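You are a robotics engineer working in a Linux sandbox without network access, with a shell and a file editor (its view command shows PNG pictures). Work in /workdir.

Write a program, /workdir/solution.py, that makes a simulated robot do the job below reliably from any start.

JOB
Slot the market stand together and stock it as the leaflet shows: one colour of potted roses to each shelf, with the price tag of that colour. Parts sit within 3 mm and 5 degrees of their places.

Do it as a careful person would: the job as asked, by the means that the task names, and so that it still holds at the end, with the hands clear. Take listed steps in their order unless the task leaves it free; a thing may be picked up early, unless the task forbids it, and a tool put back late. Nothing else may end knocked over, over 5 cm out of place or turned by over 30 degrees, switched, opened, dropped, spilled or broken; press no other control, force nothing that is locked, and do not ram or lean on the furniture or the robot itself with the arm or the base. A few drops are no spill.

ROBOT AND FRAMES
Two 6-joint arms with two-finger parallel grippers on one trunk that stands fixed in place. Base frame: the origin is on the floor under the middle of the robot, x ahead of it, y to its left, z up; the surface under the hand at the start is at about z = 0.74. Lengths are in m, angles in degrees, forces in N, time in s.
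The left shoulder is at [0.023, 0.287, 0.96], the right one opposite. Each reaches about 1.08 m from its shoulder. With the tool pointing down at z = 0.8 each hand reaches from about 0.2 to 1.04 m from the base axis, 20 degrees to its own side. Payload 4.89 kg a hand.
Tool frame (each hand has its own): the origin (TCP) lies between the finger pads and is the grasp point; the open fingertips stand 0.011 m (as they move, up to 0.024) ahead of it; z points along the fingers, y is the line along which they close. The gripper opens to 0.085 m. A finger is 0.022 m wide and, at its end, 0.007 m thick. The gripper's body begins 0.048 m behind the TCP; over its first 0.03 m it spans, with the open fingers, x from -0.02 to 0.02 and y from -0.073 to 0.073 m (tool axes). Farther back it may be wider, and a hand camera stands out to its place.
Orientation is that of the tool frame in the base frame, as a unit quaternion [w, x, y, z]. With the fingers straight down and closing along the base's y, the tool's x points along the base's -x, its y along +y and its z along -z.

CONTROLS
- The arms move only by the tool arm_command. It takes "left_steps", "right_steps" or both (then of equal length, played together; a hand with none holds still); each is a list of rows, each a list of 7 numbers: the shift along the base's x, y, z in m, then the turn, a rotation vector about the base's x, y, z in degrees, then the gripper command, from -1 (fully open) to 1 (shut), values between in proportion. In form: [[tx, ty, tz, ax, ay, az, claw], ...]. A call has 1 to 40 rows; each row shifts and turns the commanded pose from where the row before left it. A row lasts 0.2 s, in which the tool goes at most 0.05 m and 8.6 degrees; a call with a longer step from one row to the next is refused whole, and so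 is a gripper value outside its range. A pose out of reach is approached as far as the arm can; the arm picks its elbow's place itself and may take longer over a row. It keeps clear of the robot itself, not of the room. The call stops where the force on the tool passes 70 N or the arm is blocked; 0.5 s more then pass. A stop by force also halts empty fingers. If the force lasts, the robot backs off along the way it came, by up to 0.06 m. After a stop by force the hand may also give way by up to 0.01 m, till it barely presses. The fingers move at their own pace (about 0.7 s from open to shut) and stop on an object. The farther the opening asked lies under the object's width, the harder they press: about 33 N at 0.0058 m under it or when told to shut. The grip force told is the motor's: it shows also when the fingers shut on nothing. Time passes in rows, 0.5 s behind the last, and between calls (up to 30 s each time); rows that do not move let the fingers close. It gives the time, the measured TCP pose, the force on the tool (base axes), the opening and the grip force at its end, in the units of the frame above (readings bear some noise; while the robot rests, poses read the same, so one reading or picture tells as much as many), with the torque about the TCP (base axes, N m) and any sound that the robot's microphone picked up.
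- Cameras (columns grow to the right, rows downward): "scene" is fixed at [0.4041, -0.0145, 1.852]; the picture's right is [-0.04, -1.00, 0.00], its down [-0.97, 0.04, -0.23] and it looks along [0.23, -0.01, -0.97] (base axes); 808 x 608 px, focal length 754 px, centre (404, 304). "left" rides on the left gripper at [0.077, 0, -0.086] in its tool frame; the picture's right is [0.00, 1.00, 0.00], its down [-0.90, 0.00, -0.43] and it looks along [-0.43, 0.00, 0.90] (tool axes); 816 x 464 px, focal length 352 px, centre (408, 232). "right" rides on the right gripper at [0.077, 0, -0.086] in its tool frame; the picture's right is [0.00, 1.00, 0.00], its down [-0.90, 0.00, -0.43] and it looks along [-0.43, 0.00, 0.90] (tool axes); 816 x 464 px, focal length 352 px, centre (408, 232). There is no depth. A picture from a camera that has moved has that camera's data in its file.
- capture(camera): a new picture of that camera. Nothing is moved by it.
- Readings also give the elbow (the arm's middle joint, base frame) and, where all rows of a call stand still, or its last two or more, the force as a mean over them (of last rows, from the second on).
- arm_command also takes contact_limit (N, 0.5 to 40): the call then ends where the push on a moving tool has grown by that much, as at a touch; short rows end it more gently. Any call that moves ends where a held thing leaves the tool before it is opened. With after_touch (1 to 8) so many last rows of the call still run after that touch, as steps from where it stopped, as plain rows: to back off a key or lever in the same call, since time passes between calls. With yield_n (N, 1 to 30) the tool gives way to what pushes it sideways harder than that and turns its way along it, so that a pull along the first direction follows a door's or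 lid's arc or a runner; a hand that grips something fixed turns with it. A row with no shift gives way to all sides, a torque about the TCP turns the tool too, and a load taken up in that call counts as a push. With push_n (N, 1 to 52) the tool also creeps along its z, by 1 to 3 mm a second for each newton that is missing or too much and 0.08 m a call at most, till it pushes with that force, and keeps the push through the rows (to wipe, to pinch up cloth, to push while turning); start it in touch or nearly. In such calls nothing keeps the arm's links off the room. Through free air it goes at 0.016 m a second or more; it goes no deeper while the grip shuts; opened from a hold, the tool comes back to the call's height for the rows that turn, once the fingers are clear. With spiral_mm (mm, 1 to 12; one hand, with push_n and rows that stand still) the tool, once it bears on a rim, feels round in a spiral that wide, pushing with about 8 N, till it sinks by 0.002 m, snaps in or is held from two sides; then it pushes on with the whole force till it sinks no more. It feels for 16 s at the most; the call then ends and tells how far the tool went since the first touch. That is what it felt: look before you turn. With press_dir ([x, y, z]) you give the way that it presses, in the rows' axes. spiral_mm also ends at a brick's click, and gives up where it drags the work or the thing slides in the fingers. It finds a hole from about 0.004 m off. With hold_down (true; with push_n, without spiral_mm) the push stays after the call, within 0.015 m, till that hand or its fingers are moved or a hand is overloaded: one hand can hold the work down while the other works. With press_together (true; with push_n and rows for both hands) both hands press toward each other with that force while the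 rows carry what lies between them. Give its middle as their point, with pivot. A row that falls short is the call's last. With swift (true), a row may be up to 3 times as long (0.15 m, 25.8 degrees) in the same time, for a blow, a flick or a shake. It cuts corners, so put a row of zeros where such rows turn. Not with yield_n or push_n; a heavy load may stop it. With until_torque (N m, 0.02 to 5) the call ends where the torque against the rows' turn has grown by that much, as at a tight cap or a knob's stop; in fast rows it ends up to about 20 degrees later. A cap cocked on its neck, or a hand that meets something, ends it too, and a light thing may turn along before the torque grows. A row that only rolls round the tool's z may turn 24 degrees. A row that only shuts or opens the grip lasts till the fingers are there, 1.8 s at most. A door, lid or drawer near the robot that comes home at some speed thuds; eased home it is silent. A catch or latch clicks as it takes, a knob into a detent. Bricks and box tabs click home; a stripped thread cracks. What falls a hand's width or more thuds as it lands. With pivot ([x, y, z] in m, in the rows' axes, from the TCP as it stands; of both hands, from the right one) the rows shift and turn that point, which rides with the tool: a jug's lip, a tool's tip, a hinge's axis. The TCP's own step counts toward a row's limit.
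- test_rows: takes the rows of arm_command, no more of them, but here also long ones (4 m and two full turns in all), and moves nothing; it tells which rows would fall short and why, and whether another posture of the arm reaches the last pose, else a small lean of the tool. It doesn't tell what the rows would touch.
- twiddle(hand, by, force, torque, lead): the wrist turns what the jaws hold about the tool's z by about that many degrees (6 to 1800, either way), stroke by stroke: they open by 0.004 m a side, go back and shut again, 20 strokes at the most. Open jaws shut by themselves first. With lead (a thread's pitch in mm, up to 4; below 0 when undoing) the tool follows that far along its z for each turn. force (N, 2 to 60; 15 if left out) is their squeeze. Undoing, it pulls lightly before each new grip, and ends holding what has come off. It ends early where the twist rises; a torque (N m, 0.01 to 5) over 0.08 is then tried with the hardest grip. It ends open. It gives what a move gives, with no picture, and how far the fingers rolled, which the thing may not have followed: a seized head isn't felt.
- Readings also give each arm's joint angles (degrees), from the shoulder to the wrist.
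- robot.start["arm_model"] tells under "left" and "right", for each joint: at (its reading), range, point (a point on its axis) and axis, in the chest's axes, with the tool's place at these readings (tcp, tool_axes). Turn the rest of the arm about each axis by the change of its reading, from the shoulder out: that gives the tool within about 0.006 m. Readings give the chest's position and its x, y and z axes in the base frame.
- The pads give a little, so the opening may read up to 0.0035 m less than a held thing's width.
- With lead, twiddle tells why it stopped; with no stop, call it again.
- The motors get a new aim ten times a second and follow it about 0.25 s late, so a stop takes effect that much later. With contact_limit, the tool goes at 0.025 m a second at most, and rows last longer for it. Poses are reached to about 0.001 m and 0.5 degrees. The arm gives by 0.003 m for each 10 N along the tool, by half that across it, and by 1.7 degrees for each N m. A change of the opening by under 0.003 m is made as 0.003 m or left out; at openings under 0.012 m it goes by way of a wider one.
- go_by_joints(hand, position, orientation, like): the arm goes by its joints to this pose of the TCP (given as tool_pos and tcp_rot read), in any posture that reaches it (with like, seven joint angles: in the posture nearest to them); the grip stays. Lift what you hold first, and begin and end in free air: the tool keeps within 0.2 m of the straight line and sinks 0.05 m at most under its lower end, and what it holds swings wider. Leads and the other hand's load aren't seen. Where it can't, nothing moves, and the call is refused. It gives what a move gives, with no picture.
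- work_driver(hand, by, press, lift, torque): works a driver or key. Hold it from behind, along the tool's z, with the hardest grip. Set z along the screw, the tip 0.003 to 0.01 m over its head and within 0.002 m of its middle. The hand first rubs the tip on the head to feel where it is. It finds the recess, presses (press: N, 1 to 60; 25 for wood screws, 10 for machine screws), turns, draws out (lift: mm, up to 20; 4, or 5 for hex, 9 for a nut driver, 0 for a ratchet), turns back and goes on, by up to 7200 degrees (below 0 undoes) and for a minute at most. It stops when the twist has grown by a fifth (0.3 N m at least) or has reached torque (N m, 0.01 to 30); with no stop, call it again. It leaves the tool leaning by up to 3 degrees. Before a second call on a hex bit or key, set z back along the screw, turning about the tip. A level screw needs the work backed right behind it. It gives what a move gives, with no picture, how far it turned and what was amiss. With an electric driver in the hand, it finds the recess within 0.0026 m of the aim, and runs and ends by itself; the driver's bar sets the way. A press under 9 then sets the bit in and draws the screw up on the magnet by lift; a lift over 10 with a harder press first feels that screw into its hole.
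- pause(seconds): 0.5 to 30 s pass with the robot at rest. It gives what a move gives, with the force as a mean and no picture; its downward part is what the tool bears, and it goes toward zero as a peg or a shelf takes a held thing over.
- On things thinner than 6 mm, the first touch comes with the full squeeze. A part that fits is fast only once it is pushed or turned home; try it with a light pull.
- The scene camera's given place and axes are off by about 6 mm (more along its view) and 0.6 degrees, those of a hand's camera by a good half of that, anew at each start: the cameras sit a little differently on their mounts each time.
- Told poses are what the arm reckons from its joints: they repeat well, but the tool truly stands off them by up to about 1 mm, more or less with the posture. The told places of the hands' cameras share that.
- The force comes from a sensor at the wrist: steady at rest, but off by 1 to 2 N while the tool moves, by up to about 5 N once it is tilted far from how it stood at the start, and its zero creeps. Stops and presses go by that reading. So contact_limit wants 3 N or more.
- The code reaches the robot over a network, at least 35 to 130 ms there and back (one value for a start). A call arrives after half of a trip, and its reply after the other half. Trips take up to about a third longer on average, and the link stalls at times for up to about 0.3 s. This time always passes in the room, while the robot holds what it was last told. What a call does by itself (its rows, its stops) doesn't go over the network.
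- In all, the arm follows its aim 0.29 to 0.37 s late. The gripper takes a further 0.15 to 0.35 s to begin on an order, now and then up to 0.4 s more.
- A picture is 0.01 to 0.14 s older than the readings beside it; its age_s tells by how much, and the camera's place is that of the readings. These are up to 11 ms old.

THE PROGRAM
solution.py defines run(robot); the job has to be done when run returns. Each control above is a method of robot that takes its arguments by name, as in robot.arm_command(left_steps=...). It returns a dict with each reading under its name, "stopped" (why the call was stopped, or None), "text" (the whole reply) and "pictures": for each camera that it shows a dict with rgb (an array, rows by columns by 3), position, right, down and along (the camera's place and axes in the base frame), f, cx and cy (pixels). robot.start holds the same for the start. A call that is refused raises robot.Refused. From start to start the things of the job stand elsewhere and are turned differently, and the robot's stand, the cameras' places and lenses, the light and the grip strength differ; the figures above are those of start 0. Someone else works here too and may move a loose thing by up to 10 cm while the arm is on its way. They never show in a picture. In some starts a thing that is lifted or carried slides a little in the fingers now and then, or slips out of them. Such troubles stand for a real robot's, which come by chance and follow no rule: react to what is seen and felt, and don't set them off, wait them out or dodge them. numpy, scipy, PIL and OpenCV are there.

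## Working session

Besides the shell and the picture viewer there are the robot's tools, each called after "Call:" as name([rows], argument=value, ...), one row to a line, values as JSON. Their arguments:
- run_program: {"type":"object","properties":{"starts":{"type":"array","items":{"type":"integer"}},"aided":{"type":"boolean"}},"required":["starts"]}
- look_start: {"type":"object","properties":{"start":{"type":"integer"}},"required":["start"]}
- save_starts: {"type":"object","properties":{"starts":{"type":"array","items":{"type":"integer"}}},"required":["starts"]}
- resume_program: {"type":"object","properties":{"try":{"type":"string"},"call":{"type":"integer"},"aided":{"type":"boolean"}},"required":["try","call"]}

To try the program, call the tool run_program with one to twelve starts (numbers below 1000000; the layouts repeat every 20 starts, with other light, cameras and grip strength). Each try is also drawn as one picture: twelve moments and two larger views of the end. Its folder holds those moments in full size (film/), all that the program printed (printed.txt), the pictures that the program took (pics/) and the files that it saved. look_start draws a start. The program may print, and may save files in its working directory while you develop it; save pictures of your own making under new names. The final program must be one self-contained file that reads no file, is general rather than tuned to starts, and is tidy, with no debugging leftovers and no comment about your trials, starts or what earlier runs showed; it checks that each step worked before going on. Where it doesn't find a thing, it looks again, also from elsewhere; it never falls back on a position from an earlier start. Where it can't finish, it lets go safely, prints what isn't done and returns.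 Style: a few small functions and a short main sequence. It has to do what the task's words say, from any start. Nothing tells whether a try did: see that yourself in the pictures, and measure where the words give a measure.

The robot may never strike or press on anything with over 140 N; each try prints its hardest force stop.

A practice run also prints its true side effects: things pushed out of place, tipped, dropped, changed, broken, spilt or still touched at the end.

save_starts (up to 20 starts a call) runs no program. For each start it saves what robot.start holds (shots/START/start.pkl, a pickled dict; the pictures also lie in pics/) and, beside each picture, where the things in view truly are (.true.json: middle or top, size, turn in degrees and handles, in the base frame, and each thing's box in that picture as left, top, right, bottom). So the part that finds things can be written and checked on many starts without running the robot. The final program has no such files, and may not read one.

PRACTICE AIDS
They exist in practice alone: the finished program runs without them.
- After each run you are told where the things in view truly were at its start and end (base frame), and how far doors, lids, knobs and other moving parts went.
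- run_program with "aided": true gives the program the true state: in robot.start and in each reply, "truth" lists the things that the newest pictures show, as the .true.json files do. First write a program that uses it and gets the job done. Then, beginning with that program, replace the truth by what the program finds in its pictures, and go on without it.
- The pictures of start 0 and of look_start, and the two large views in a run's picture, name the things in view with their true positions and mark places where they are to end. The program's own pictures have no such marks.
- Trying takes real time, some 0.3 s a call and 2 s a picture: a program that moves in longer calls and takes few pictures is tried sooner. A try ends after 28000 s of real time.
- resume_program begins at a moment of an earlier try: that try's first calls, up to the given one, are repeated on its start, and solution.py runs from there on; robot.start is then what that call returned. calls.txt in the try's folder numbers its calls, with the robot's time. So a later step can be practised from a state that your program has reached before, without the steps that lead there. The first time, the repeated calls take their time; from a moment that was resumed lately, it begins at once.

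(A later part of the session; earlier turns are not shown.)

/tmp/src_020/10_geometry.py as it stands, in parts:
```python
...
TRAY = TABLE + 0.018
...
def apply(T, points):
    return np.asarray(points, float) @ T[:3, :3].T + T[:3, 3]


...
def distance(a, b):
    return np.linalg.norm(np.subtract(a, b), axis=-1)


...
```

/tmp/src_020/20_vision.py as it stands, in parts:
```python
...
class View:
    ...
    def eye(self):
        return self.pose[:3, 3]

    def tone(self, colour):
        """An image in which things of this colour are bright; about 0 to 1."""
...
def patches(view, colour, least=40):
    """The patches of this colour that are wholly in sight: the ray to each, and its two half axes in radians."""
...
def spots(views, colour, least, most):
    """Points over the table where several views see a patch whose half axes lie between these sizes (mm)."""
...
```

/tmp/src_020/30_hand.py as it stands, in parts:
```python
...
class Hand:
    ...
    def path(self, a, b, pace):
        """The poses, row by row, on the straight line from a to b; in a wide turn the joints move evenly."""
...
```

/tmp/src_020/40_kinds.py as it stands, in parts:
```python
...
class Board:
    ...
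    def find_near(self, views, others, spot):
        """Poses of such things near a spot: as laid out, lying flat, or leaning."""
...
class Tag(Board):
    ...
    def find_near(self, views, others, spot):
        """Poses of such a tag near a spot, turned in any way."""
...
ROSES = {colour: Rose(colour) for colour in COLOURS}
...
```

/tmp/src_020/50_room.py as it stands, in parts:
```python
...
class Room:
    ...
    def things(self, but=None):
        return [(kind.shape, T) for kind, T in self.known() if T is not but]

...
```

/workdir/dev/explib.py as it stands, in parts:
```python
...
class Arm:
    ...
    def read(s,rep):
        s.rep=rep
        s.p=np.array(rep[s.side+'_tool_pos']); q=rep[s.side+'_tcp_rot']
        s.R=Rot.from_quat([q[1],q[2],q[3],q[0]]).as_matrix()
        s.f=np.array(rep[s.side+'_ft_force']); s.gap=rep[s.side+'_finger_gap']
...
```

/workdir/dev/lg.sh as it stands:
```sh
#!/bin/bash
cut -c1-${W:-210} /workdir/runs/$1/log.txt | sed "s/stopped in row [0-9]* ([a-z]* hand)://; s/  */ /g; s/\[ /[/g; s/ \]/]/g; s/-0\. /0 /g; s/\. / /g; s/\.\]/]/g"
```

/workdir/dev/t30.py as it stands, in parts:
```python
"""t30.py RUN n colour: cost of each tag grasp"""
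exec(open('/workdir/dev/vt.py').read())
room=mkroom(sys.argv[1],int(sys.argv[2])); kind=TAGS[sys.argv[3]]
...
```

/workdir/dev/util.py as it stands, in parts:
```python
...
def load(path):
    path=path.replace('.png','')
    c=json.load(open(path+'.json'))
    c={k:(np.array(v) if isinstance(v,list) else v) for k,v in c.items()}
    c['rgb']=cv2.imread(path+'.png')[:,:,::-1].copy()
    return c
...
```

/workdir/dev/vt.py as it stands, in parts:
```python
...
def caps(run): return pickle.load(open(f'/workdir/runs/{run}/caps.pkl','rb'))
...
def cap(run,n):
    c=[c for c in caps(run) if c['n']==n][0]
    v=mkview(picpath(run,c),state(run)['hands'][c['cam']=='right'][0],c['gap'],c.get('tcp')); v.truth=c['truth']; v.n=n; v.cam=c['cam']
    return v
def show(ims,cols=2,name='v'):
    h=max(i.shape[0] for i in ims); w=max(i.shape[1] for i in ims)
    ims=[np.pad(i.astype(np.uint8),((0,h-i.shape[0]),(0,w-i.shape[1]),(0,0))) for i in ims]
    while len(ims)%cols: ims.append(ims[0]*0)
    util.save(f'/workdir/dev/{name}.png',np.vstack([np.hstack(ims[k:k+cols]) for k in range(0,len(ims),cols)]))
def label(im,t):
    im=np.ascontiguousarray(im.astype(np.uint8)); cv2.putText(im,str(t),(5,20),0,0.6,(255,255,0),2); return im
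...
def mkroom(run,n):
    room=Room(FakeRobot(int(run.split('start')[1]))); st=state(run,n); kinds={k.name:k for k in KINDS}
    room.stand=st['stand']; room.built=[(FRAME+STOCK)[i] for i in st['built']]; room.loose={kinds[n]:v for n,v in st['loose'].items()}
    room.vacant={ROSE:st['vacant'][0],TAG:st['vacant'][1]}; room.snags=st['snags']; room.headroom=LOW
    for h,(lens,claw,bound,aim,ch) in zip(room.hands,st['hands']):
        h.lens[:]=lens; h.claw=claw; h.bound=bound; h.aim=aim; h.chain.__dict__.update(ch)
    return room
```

View /workdir/runs/020_start12/film.png

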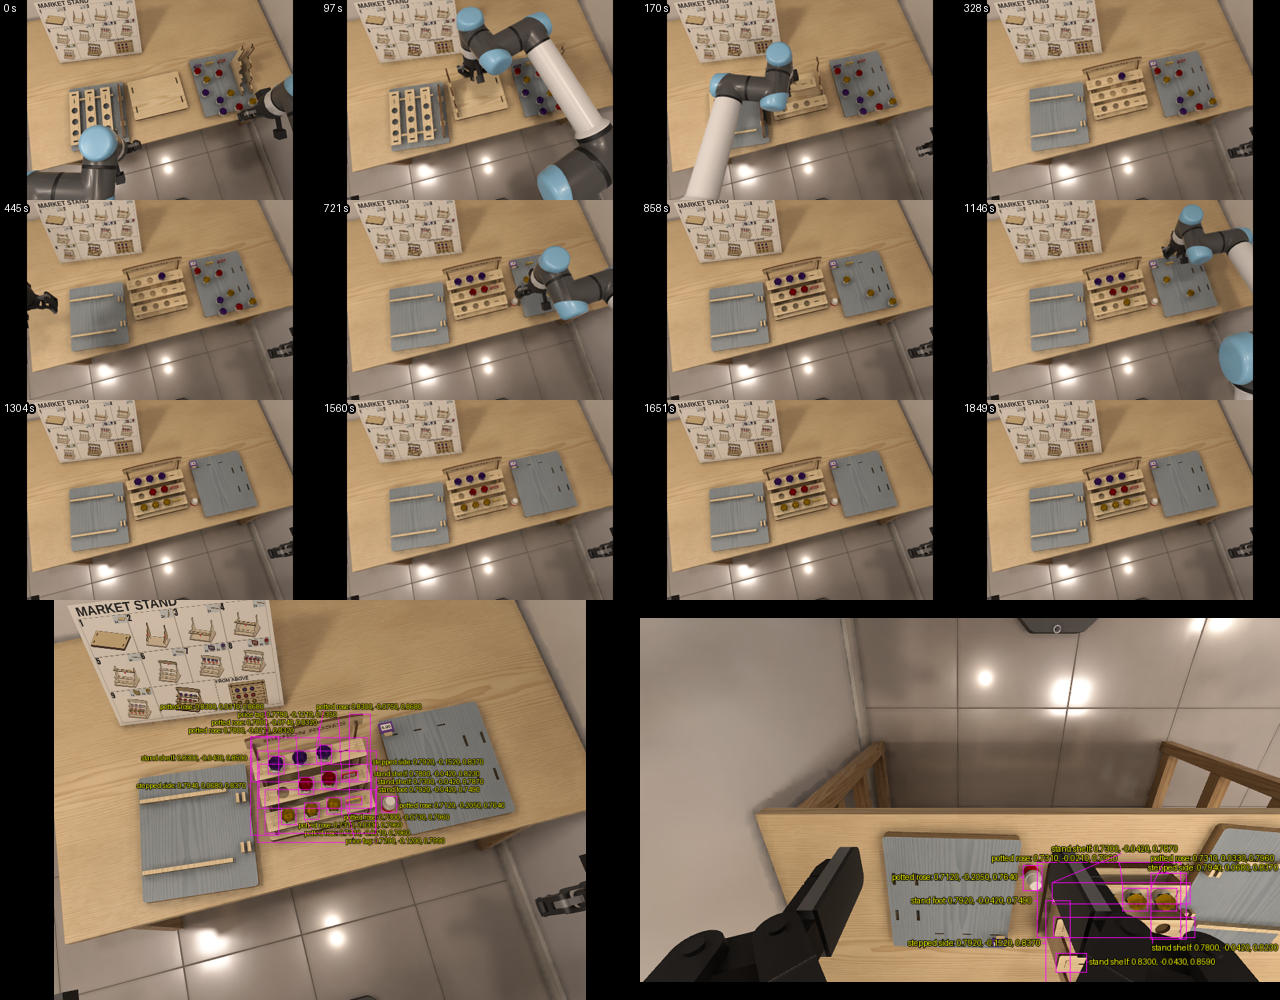

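```bash
cd /workdir; cat > dev/t35.py <<'E'
exec(open('/workdir/dev/vt.py').read())
run,n0,n1,col=sys.argv[1],int(sys.argv[2]),int(sys.argv[3]),sys.argv[4]
ns=[c['n'] for c in caps(run) if n0<=c['n']<=n1 and c['cam']!='scene']
views=[cap(run,n) for n in ns]; room=mkroom(run,n0)
for v in views:
    print(v.n,[((v.eye+r*(TRAY-v.eye[2])/r[2])*1e3).round().tolist()+(s*(TRAY-v.eye[2])/r[2]*1e3).round(1).tolist() for r,s in patches(v,col)])
print(spots(views,col,(15,0),(30,25)))
show([label(v.rgb,v.n) for v in views[:4]])
E
python3 dev/t35.py 020_start12 130 139 purple
```

```text
131 [[874.0, 55.0, 758.0, 25.2, 22.6]]
133 []
135 [[646.0, -309.0, 758.0, 17.3, 16.1]]
137 []
139 [[657.0, -342.0, 758.0, 17.7, 16.2]]
[]
```

View /workdir/dev/v.png

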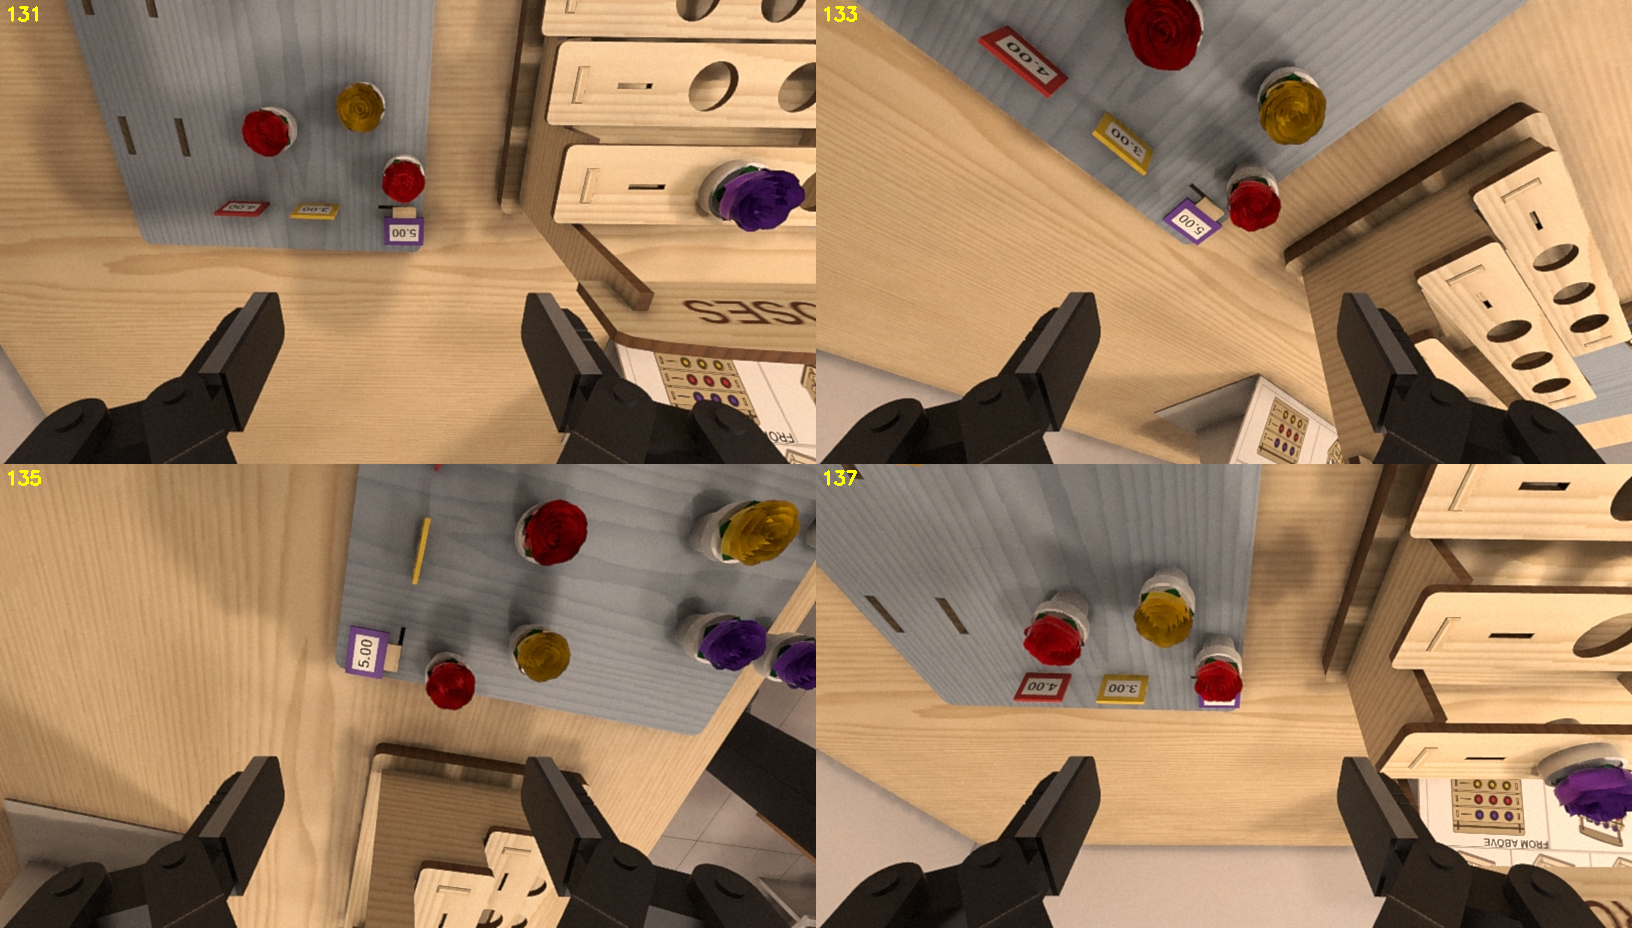

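```bash
cd /workdir; cat > dev/t36.py <<'E'
exec(open('/workdir/dev/vt.py').read())
ims=[]
for run,n,col in (('020_start12',135,'purple'),('020_start51',243,'purple'),('020_start51',247,'purple'),('020_start18',222,'red'),('020_start42',308,'yellow')):
    v=cap(run,n); t=v.tone(col)
    m=np.zeros(t.shape+(3,),np.uint8); m[t>0.15]=(60,60,60); m[t>0.25]=(0,0,255); m[t>0.35]=(0,255,0); m[t>0.48]=(255,0,0)
    ims+=[label(v.rgb,run+' %d'%n),m]
show([cv2.resize(i,None,fx=.7,fy=.7,interpolation=cv2.INTER_AREA) for i in ims],2)
E
python3 dev/t36.py
```

```text
(no output)
```

View /workdir/dev/v.png

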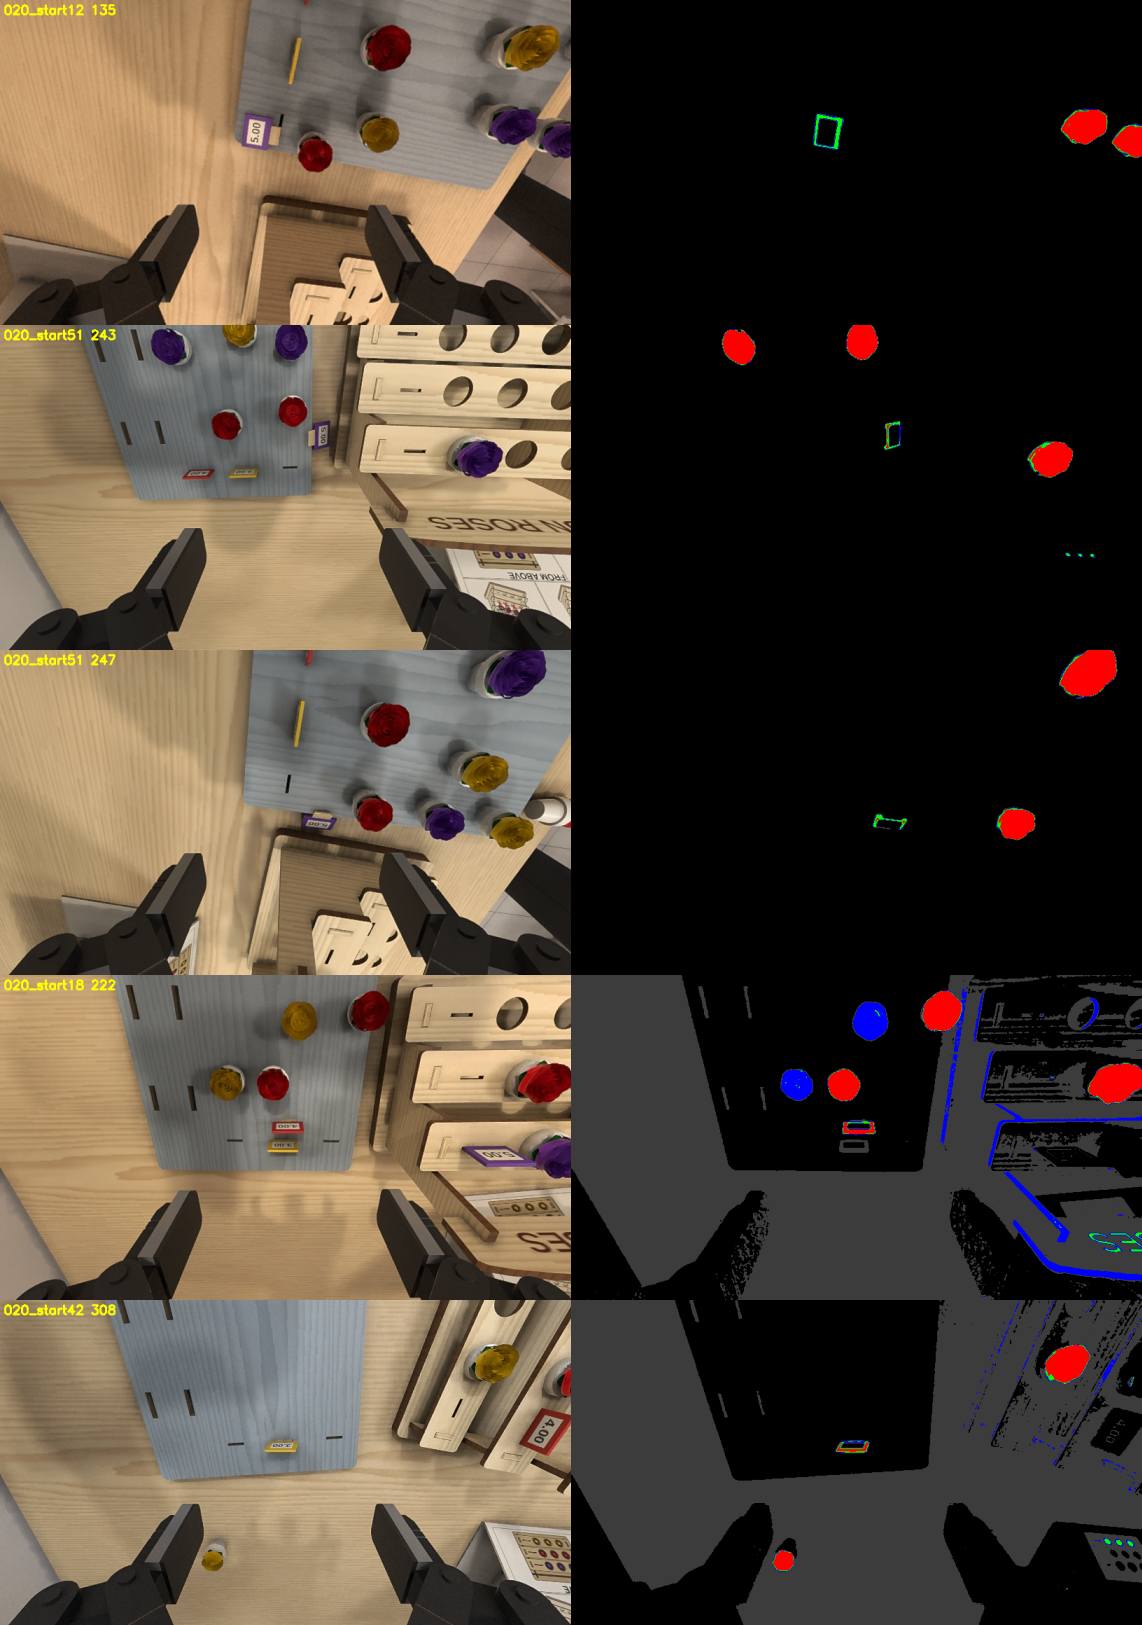

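```bash
cd /workdir; for d in runs/01[4-7]_* runs/020_*; do r=$(basename $d); W=200 dev/lg.sh $r | awk -v r=$r '/=====/{k=$0} /FORCED/{f=1} /TROUBLE/ && /slipped|not seen in the f|not where it was|shifted/ {if(!f && c[r]++<4) print r, substr(k,index(k,"=====")+6,22), "|", $0; f=0}'; done | cut -c1-170; for d in runs/01[4-7]_*; do n=$(grep -ac "not done" $d/printed.txt); [ $n -gt 0 ] && echo $d notdone $n; done
```

```text
014_start0 yellow rose [-74 -62 1 | [359 562] TROUBLE in fetch it is not where it was
014_start13 red tag [78 -12 68] | [410 638] TROUBLE in put it has shifted in the fingers
014_start13 red tag [78 -12 68] | [412 640] TROUBLE in put it has shifted in the fingers
014_start13 red tag [78 -12 68] | [414 641] TROUBLE in put it has shifted in the fingers
014_start13 yellow tag [78 -62 32] | [471 748] TROUBLE in put it has shifted in the fingers
014_start15 yellow tag [78 -62 32] | [530 890] TROUBLE in put it slipped out of the fingers
014_start2 purple tag [78 38 104] | [318 470] TROUBLE in fetch it is not where it was
014_start2 yellow tag [78 -62 32] | [743 1032] TROUBLE in fetch it is not where it was
014_start8 purple tag [78 38 104] | [207 376] TROUBLE in put it has shifted in the fingers
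014_start8 purple tag [78 38 104] | [209 378] TROUBLE in put it has shifted in the fingers
014_start8 purple tag [78 38 104] | [211 379] TROUBLE in put it has shifted in the fingers
014_start8 purple tag [78 38 104] | [213 380] TROUBLE in put it has shifted in the fingers
015_start5 purple rose [32 38 86] | [216 448] TROUBLE in pick it is not where it was [555 -417 796]
015_start5 red rose [32 -12 50] | [271 570] TROUBLE in pick it is not where it was [535 -336 795]
016_start35 purple tag [78 38 104] | [164 357] TROUBLE in line_up it has shifted in the fingers None
017_start10 purple rose [32 38 86] | [144 316] TROUBLE in pick it is not where it was [602 -181 780]
017_start21 purple tag [78 38 104] | [201 404] TROUBLE in insert it has shifted in the fingers None
017_start21 purple tag [78 38 104] | [210 414] TROUBLE in insert it has shifted in the fingers None
017_start21 purple tag [78 38 104] | [221 427] TROUBLE in insert it has shifted in the fingers None
017_start21 red tag [78 -12 68] | [311 587] TROUBLE in insert it has shifted in the fingers None
017_start28 yellow tag [78 -62 32] | [266 528] TROUBLE in insert it has shifted in the fingers None
017_start3 yellow tag [78 -62 32] | [251 511] TROUBLE in send it slipped out of the fingers [736 -196 874]
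017_start37 shelf [0 -12 62] | [106 232] TROUBLE in send it slipped out of the fingers [631 315 949]
017_start37 shelf [0 38 98] | [137 296] TROUBLE in send it slipped out of the fingers [631 315 929]
017_start37 purple rose [-74 38 86 | [175 379] TROUBLE in pick it is not where it was [513 -416 780]
017_start38 purple tag [78 38 104] | [180 433] TROUBLE in insert it has shifted in the fingers None
017_start38 yellow rose [-74 -62 1 | [258 571] TROUBLE in pick it is not where it was [707 -351 780]
020_start19 side [110 0 0] | [72 149] TROUBLE in send it slipped out of the fingers [581 -343 935]
020_start41 yellow rose [-21 -62 1 | [329 666] TROUBLE in pick it is not where it was [774 -306 780]
020_start41 yellow rose [-74 -62 1 | [356 720] TROUBLE in pick it is not where it was [826 -249 780]
020_start42 yellow rose [-21 -62 1 | [334 692] TROUBLE in pick it is not where it was [992 -285 762]
020_start43 sign [0 76 146] | [135 311] TROUBLE in pick it is not where it was [698 -78 783]
020_start43 sign [0 76 146] | [158 376] TROUBLE in pick it is not where it was [699 -77 786]
020_start44 shelf [0 -12 62] | [157 321] TROUBLE in send it slipped out of the fingers [614 327 948]
020_start57 shelf [0 38 98] | [216 437] TROUBLE in pick it is not where it was [589 -13 773]
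020_start57 shelf [0 38 98] | [229 467] TROUBLE in pick it is not where it was [589 -15 773]
runs/015_start5 notdone 1
runs/016_start21 notdone 1
runs/016_start28 notdone 1
runs/016_start37 notdone 1
runs/016_start38 notdone 1
runs/017_start21 notdone 1
runs/017_start3 notdone 1
runs/017_start6 notdone 1
```

```bash
cd /workdir; W=170 dev/lg.sh 020_start19 | awk -F'[][ ]' '$2>=60 && $2<=100' | grep -v -e capture -e confirm\ [pry] | cut -c1-150| head -30; for d in runs/016_*; do echo $d $(cat $d/printed.txt | sort | uniq -c | tr '\n' ';' | tr -s ' '); done
```

```text
[60 125] in_hand side [-0.2 0.2 -0.1 0.1 0 -0]
[60 125] stand 1 q0.98 [0.15 0 0]
[61 131] r 27 CL5 e [0.4 0.7 15.7 0.2 -0.1 0.3] F [0.7 0.2 0] gap 6.0 
[62 132] r 2 CL5 e [-0.1 -0.2 16.4 0.2 -0.1 0.3] F [0.5 0 -0.8] gap 6.0 
[63 135] r 8 CL4 e [-0.2 0.2 0.3 0.2 -0.1 0.3] F [0.9 0.8 0.1] gap 6.0 TOUCH
[63 135] inserted side calls 3 [-0.2 0.2 0.3 0.2 -0.1 0.3] early 0.0
[64 136] r 1 [656.9 140.3 862.4] F [0.9 0.6 0.7] gap 20.0 
[67 139] stand 1 q0.96 [-0.16 -0.02 -0.03]
[67 139] over_seat side [0.1 0.1 -0.1 -0.1 -0.2 0] miss 0.6
[67 139] ===== side [110 0 0]
[67 139] plan 0.0 right at [581 -396 758 -86] grasp [0 29 104 0 0 90] tool [610 -394 862 0 0 4]
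[69 142] confirm side q0.74 [-0.3 -0.2 0 0 0 -0.2]
[70 146] r 15 CL5 [610.4 -394.7 863.2] F [0.3 0.7 0.2] gap 20.0 
[71 148] r 1 [610.4 -394.7 863.3] F [0.4 0.5 -0.1] gap 6.0 
[72 149] TROUBLE in send it slipped out of the fingers [581 -343 935]
[72 149] RECOVER [581 -343 935]
[74 153] r 1 [550 -343.4 961.2] F [0.2 0.6 -0.5] gap 84.8 
[83 165] rescan 5 [581 -343 935] 24s {'purple rose': [[703, -368, 758, 0], [436, -393, 758, 0], [451, -300, 758, 0]], 'red rose': [[537, -165, 758, 0]
[91 197] stock 3 2s {'shelf': [[577, 280, 770, 8], [556, 425, 770, 8], [567, 352, 770, 8]], 'sign': [[587, 213, 758, 8]], 'purple rose': [[703, -368, 
[95 205] stock 2 1s {'shelf': [[577, 280, 770, 8], [556, 425, 770, 8], [567, 352, 770, 8]], 'sign': [[587, 213, 758, 8]], 'purple rose': [[703, -368, 
runs/016_start21 1 not done: purple tag; 1 purple tag: it does not sit in its place; 11 purple tag: it is out of reach;
runs/016_start22
runs/016_start24
runs/016_start28 1 not done: red tag; 1 red tag: it does not sit in its place; 11 red tag: it is out of reach;
runs/016_start31
runs/016_start32
runs/016_start33 1 yellow rose: it does not sit in its place;
runs/016_start34
runs/016_start35 1 purple tag: it does not sit in its place;
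runs/016_start37 1 not done: purple rose; 12 purple rose: it is not to be seen;
runs/016_start38 1 not done: purple rose; 12 purple rose: it is not to be seen; 1 purple tag: it does not sit in its place;
runs/016_start39
```

```bash
cd /workdir; cat dev/slides.py
```

```text
"""true pose of held things in the tool frame"""
exec(open('/workdir/dev/vt.py').read())
for R in sys.argv[1:]:
    out=[]
    for c in caps(R):
        j=json.load(open(picpath(R,c).replace('.png','.json')))
        told=shift(*j['position']); told[:3,:3]=Rotation.from_matrix(np.column_stack([j['right'],j['down'],j['along']])).as_matrix()
        tool=told@inv(CAMERA_MOUNT)
        for t in c['truth'] or []:
            p=apply(inv(tool),t['centre'])*1e3
            if abs(p[1])<4 and abs(p[0])<60 and -10<p[2]<55: out.append(f"{c['n']}:{t['name'].split()[-1]} x{p[0]:.0f} z{p[2]:.0f} t{t['tilt']}")
    print(R,' | '.join(out))
```

```bash
cd /workdir; W=230 dev/lg.sh 020_start42 | awk -F'[][ ]' '$2>=330 && $2<=360' | grep -v -e capture | cut -c1-200| head -30; python3 - <<'E'
exec(open('/workdir/dev/vt.py').read())
L=[('020_start42',[c['n'] for c in caps('020_start42') if 333<=c['n']<=356 and c['cam']!='scene'])]
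print(L)
ims=[]
for n in L[0][1][:8]:
    v=cap(L[0][0],n); ims.append(cv2.resize(label(v.rgb,n),None,fx=.5,fy=.5,interpolation=cv2.INTER_AREA))
    print(n,(v.eye*1e3).round(),[((v.eye+r*(.776-v.eye[2])/r[2])*1e3).round().tolist()+(s*(.776-v.eye[2])/r[2]*1e3).round(1).tolist() for r,s in patches(v,'yellow')][:3])
show(ims,4)
E
```

```text
[332 688] stand 1 q0.80 [0.26 0.14 0.07]
[332 688] over_seat yellow tag [0 -0.2 -1.2 0.4 0 -0.1] miss 1.3
[332 688] ===== yellow rose [-21 -62 14]
[332 688] plan 1.7 right at [992 -285 740 0] grasp [0 -4 34 16 -16 89] tool [989 -288 774 9 -18 53]
[334 692] confirm yellow rose None
[334 692] TROUBLE in pick it is not where it was [992 -285 762]
[334 692] RECOVER [992 -285 762]
[336 697] r 1 [926.4 -284.9 947] F [0.6 -1.3 0.7] gap 85.2 
[343 706] confirm yellow rose None
[343 706] confirm yellow rose None
[343 706] confirm yellow rose None
[343 706] confirm yellow rose None
[343 706] rescan 4 [992 -285 762] 1s {'yellow rose': [[533, -332, 756, 180, 'TILT 90']]} LACKS ['yellow rose']
[345 710] stray yellow [1023 -347 778]
[351 720] confirm yellow rose None
[351 720] confirm yellow rose None
[351 720] confirm yellow rose None
[351 720] rescan 3 [1023 -347 778] 0s {'yellow rose': [[533, -332, 756, 180, 'TILT 90']]} LACKS ['yellow rose']
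[357 728] stock 3 0s {'yellow rose': [[533, -332, 756, 180, 'TILT 90']]} LACKS ['yellow rose']
[359 730] stock 1 0s {'yellow rose': [[533, -332, 756, 180, 'TILT 90']]} LACKS ['yellow rose']
[('020_start42', [334, 337, 339, 341, 343, 347, 349, 351, 353, 355])]
334 [ 917. -389.  884.] [[1006.0, -367.0, 776.0, 12.9, 5.1]]
337 [ 835. -286. 1019.] [[1008.0, -350.0, 776.0, 13.9, 5.0]]
339 [ 889. -389.  962.] [[1008.0, -366.0, 776.0, 14.1, 4.8]]
341 [ 789. -286.  948.] [[996.0, -348.0, 776.0, 13.5, 5.9]]
343 [ 906. -165.  963.] [[1016.0, -329.0, 776.0, 13.9, 5.6]]
347 [ 866. -349. 1018.] [[1009.0, -358.0, 776.0, 13.2, 4.1]]
349 [ 821. -349.  948.] [[999.0, -359.0, 776.0, 13.3, 5.4]]
351 [ 919. -201.  930.] [[1015.0, -331.0, 776.0, 13.7, 5.4]]
```

View /workdir/dev/v.png

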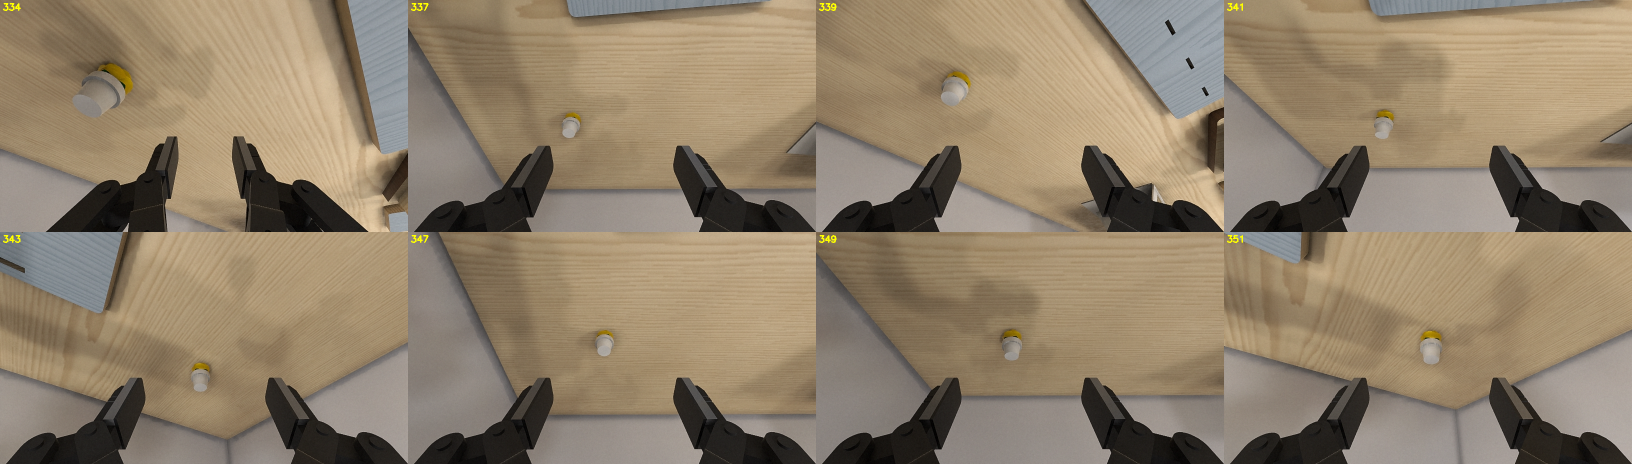

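```bash
cd /workdir; python3 - <<'E'
import cv2,numpy as np,glob
ims=[]
for s in (19,43,44,45,57):
    f=sorted(glob.glob(f'/workdir/runs/020_start{s}/film/*'))
    im=cv2.imread(f[-1]); print(f[-3:],im.shape)
    im=cv2.resize(im,(800,600)); cv2.putText(im,str(s),(5,25),0,0.9,(0,255,255),2); ims.append(im[100:550,50:800])
ims.append(ims[0]*0)
cv2.imwrite('/workdir/dev/v.png',np.vstack([np.hstack(ims[k:k+2]) for k in (0,2,4)]))
E
```

```text
['/workdir/runs/020_start19/film/09_300s.png', '/workdir/runs/020_start19/film/10_344s.png', '/workdir/runs/020_start19/film/11_383s.png'] (400, 640, 3)
['/workdir/runs/020_start43/film/09_291s.png', '/workdir/runs/020_start43/film/10_345s.png', '/workdir/runs/020_start43/film/11_409s.png'] (400, 640, 3)
['/workdir/runs/020_start44/film/09_336s.png', '/workdir/runs/020_start44/film/10_398s.png', '/workdir/runs/020_start44/film/11_489s.png'] (400, 640, 3)
['/workdir/runs/020_start45/film/09_343s.png', '/workdir/runs/020_start45/film/10_416s.png', '/workdir/runs/020_start45/film/11_510s.png'] (400, 640, 3)
['/workdir/runs/020_start57/film/09_372s.png', '/workdir/runs/020_start57/film/10_467s.png', '/workdir/runs/020_start57/film/11_546s.png'] (400, 640, 3)
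```

View /workdir/dev/v.png

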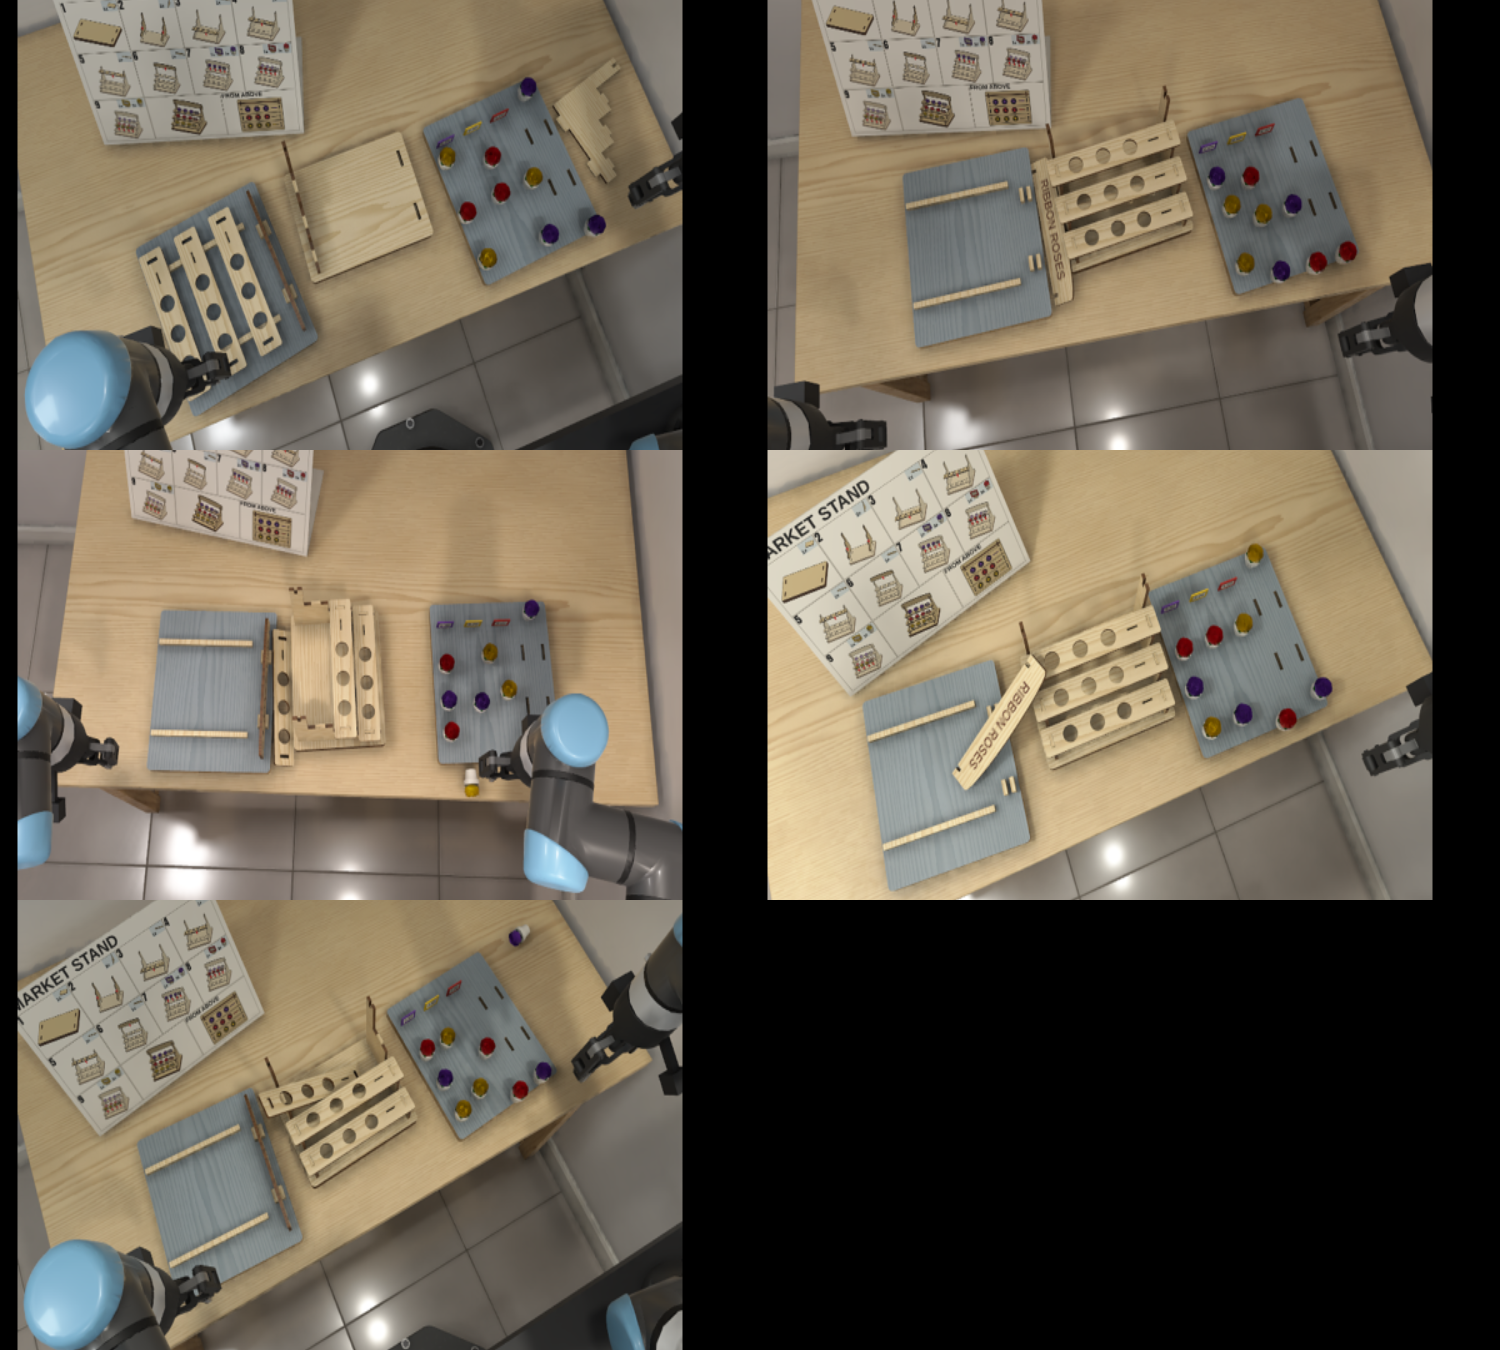

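```bash
cd /workdir; W=200 dev/lg.sh 020_start41 | awk -F'[][ ]' '$2>=327 && $2<=372' | grep -v -e capture | grep -aE "confirm|rescan|TROUBLE|plan" | cut -c1-170| head -40; python3 - <<'E'
exec(open('/workdir/dev/vt.py').read())
run='020_start41'
ns=[c['n'] for c in caps(run) if 329<=c['n']<=358 and c['cam']!='scene']
ims=[]
for n in ns[:6]+ns[-2:]:
    v=cap(run,n); ims.append(cv2.resize(label(v.rgb,n),None,fx=.5,fy=.5,interpolation=cv2.INTER_AREA))
    print(n,[(t['centre'],t['tilt']) for t in v.truth if t['name']=='potted rose' and t['centre'][1]<-.15])
show(ims,4)
E
```

```text
[327 662] plan 0.8 right at [774 -306 758 0] grasp [0 0 34 0 0 90] tool [774 -306 792 0 0 90]
[329 666] confirm yellow rose None
[329 666] TROUBLE in pick it is not where it was [774 -306 780]
[340 684] confirm yellow rose [-0.2 -3.2]
[340 684] confirm yellow rose [0.3 -4.7]
[340 684] confirm yellow rose None
[340 684] confirm yellow rose [-3 -3.5]
[340 684] confirm yellow rose [-0.3 -2.4]
[340 684] rescan 5 [774 -306 780] 1s {'yellow rose': [[898, -399, 758, 0], [816, -269, 780, 72, 'TILT 90']]} LACKS []
[340 684] plan 0.8 right at [898 -399 758 0] grasp [0 0 34 0 0 90] tool [898 -399 792 0 0 90]
[342 690] confirm yellow rose [-0.6 0.8]
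[354 712] confirm yellow rose [-0.1 1.4]
[354 712] plan 4.0 right at [816 -269 780 72] grasp [0 -14 34 39 39 -84] tool [827 -237 794 -30 -43 -116]
[356 720] confirm yellow rose None
[356 720] TROUBLE in pick it is not where it was [826 -249 780]
[367 739] confirm yellow rose [1.1 -0.8]
[367 739] confirm yellow rose [1.8 1.1]
[367 739] confirm yellow rose [0.5 0.1]
[367 739] confirm yellow rose [2 -0.7]
[367 739] confirm yellow rose [-0.1 -3.2]
[367 739] rescan 5 [826 -249 780] 1s {'yellow rose': [[817, -267, 774, 63, 'TILT 90']]} LACKS []
[367 739] plan 17.4 right at [817 -267 774 63] grasp [0 -14 34 39 39 -84] tool [830 -235 787 -31 -43 -119]
[367 739] plan 5.9 right at [817 -267 774 63] grasp [0 17 28 -54 54 78] tool [831 -242 791 -21 -12 -119]
[369 748] confirm yellow rose [-1.9 -2.3]
329 [([0.827, -0.246, 0.774], 90), ([0.897, -0.397, 0.782], 0)]
332 [([0.827, -0.246, 0.774], 90), ([0.897, -0.397, 0.782], 0)]
334 [([0.827, -0.246, 0.774], 90), ([0.897, -0.397, 0.782], 0)]
336 [([0.827, -0.246, 0.774], 90), ([0.897, -0.397, 0.782], 0)]
338 [([0.827, -0.246, 0.774], 90), ([0.897, -0.397, 0.782], 0)]
340 [([0.827, -0.246, 0.774], 90), ([0.897, -0.397, 0.782], 0)]
354 [([0.827, -0.246, 0.774], 90)]
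356 [([0.827, -0.246, 0.774], 90)]
```

View /workdir/dev/v.png

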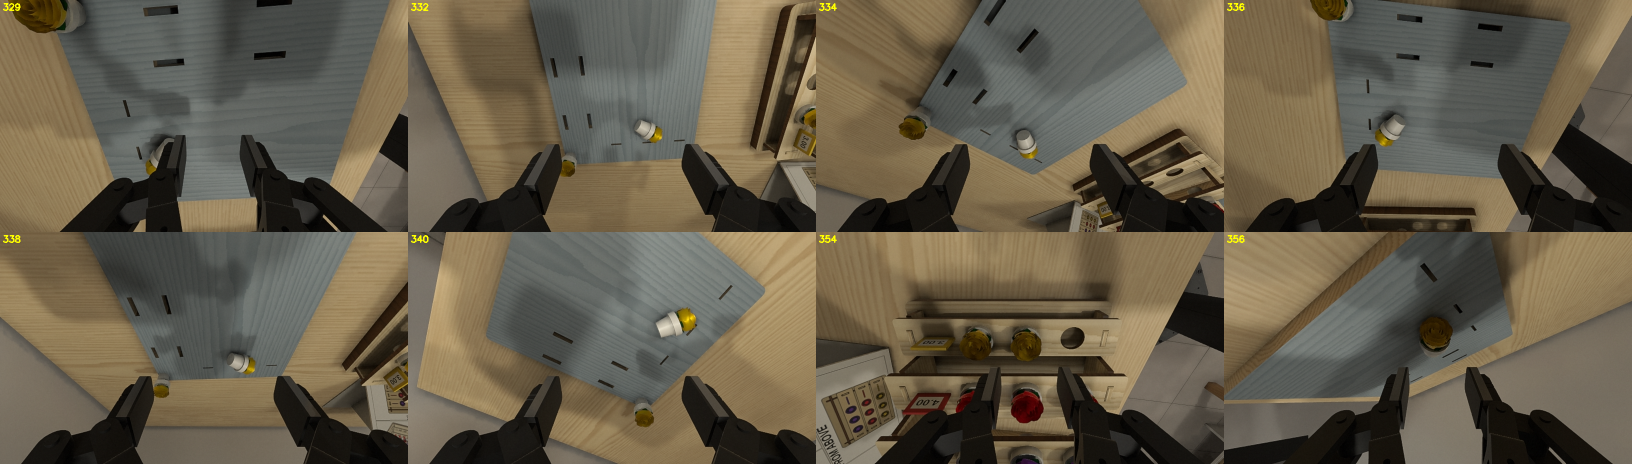

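```bash
cd /workdir
cat > dev/t37.py <<'E'
"""rose find_near regression over all rescans that show an odd rose"""
exec(open('/workdir/dev/vt.py').read())
import re
CACHE='/tmp/t37.pkl'
if not os.path.exists(CACHE):
    cases=[]
    for d in sorted(glob.glob('/workdir/runs/01[5-7]_*')+glob.glob('/workdir/runs/02*')):
        run=os.path.basename(d); done=set()
        for l in open(d+'/log.txt',errors='ignore'):
            m=re.match(r'\[(\d+) \d+\] rescan (\d+) \[([^\]]*)\]',l)
            if not m: continue
            n,k=int(m[1]),int(m[2]); spot=np.array(m[3].split(),float)/1e3
            cs=[c for c in caps(run) if c['n']<=n and c['cam']!='scene'][-k:]
            tr={tuple(t['centre']):t for c in cs for t in c['truth'] or [] if t['name']=='potted rose'}
            odd=[t for t in tr.values() if distance(t['centre'][:2],spot[:2])<.12 and (t['tilt']>10 or abs(t['centre'][2]-.764)<.003)]
            key=tuple(np.round(spot[:2]/.02))
            if key not in done and (odd or len(done)<1): done.add(key); cases.append((run,[c['n'] for c in cs],spot,list(tr.values())))
    pickle.dump(cases,open(CACHE,'wb'))
cases=pickle.load(open(CACHE,'rb'))
part=int(sys.argv[1]) if len(sys.argv)>1 else None
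for i,(run,ns,spot,tr) in enumerate(cases):
    if part is not None and i%2!=part: continue
    views=[cap(run,n) for n in ns]; room=mkroom(run,ns[-1]); out=[]; hit=set()
    for rose in ROSES.values():
        for T in rose.find_near(views,room.things(),spot):
            c=apply(T,(0,0,.024)); tilt=np.degrees(np.arccos(np.clip(T[2,2],-1,1)))
            t=min(tr,key=lambda t:distance(t['centre'],c),default=None); e=distance(t['centre'],c)*1e3 if t else 99
            if e<15:
                hit.add(tuple(t['centre']))
                if t['tilt']>10 or tilt>10 or e>3: out.append('%s t%.0f/%d e%.1f'%(rose.name[0],tilt,t['tilt'],e))
            elif rose.colour!='purple' or tilt>10: out.append('EXTRA %s %s t%.0f'%(rose.name[0],(c*1e3).round(),tilt))
    miss=[(t['centre'],t['tilt']) for t in tr if distance(t['centre'][:2],spot[:2])<.10 and tuple(t['centre']) not in hit and t['centre'][2]<.79]
    if out or miss: print(run[:3]+run[9:],ns[-1],' | '.join(out),'MISS %s'%miss if miss else '',flush=True)
E
python3 dev/t37.py 0 > /tmp/a.txt; python3 dev/t37.py 1 > /tmp/b.txt; sort /tmp/a.txt /tmp/b.txt | tee /tmp/t37_before.txt
```

```text
0155 283 p t90/90 e1.0 
01621 44  MISS [([0.898, -0.397, 0.782], 0)]
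01622 54 y t90/90 e1.0 
01624 62 y t90/90 e0.8 
01631 42 r t90/90 e0.8 
01633 52 y t90/90 e0.5 
01635 42 y t90/90 e1.1 
01637 42 p t90/90 e1.3 
01638 40 p t90/90 e0.6 
01713 52 y t90/90 e0.6 
01721 44  MISS [([0.898, -0.397, 0.782], 0)]
01737 42 p t90/90 e1.4 
01738 40 p t90/90 e0.5 
02012 1086  MISS [([0.712, -0.205, 0.764], 180)]
02012 306  MISS [([0.712, -0.205, 0.764], 180)]
02012 324  MISS [([0.712, -0.205, 0.764], 180)]
02012 360  MISS [([0.712, -0.205, 0.764], 180)]
02018 44 p t90/90 e2.8 
02041 340 y t90/90 e6.5 
02041 367 y t90/90 e2.2 
02042 164 p t90/90 e2.0 
02042 351  MISS [([1.037, -0.361, 0.764], 180)]
02042 54 y t90/90 e0.9 
02044 60 y t90/90 e1.1 
02051 44 r t90/90 e0.8 
02051 461 y t90/90 e2.0 
02055 42 y t90/90 e1.9 
02057 42 p t90/90 e1.3 
```

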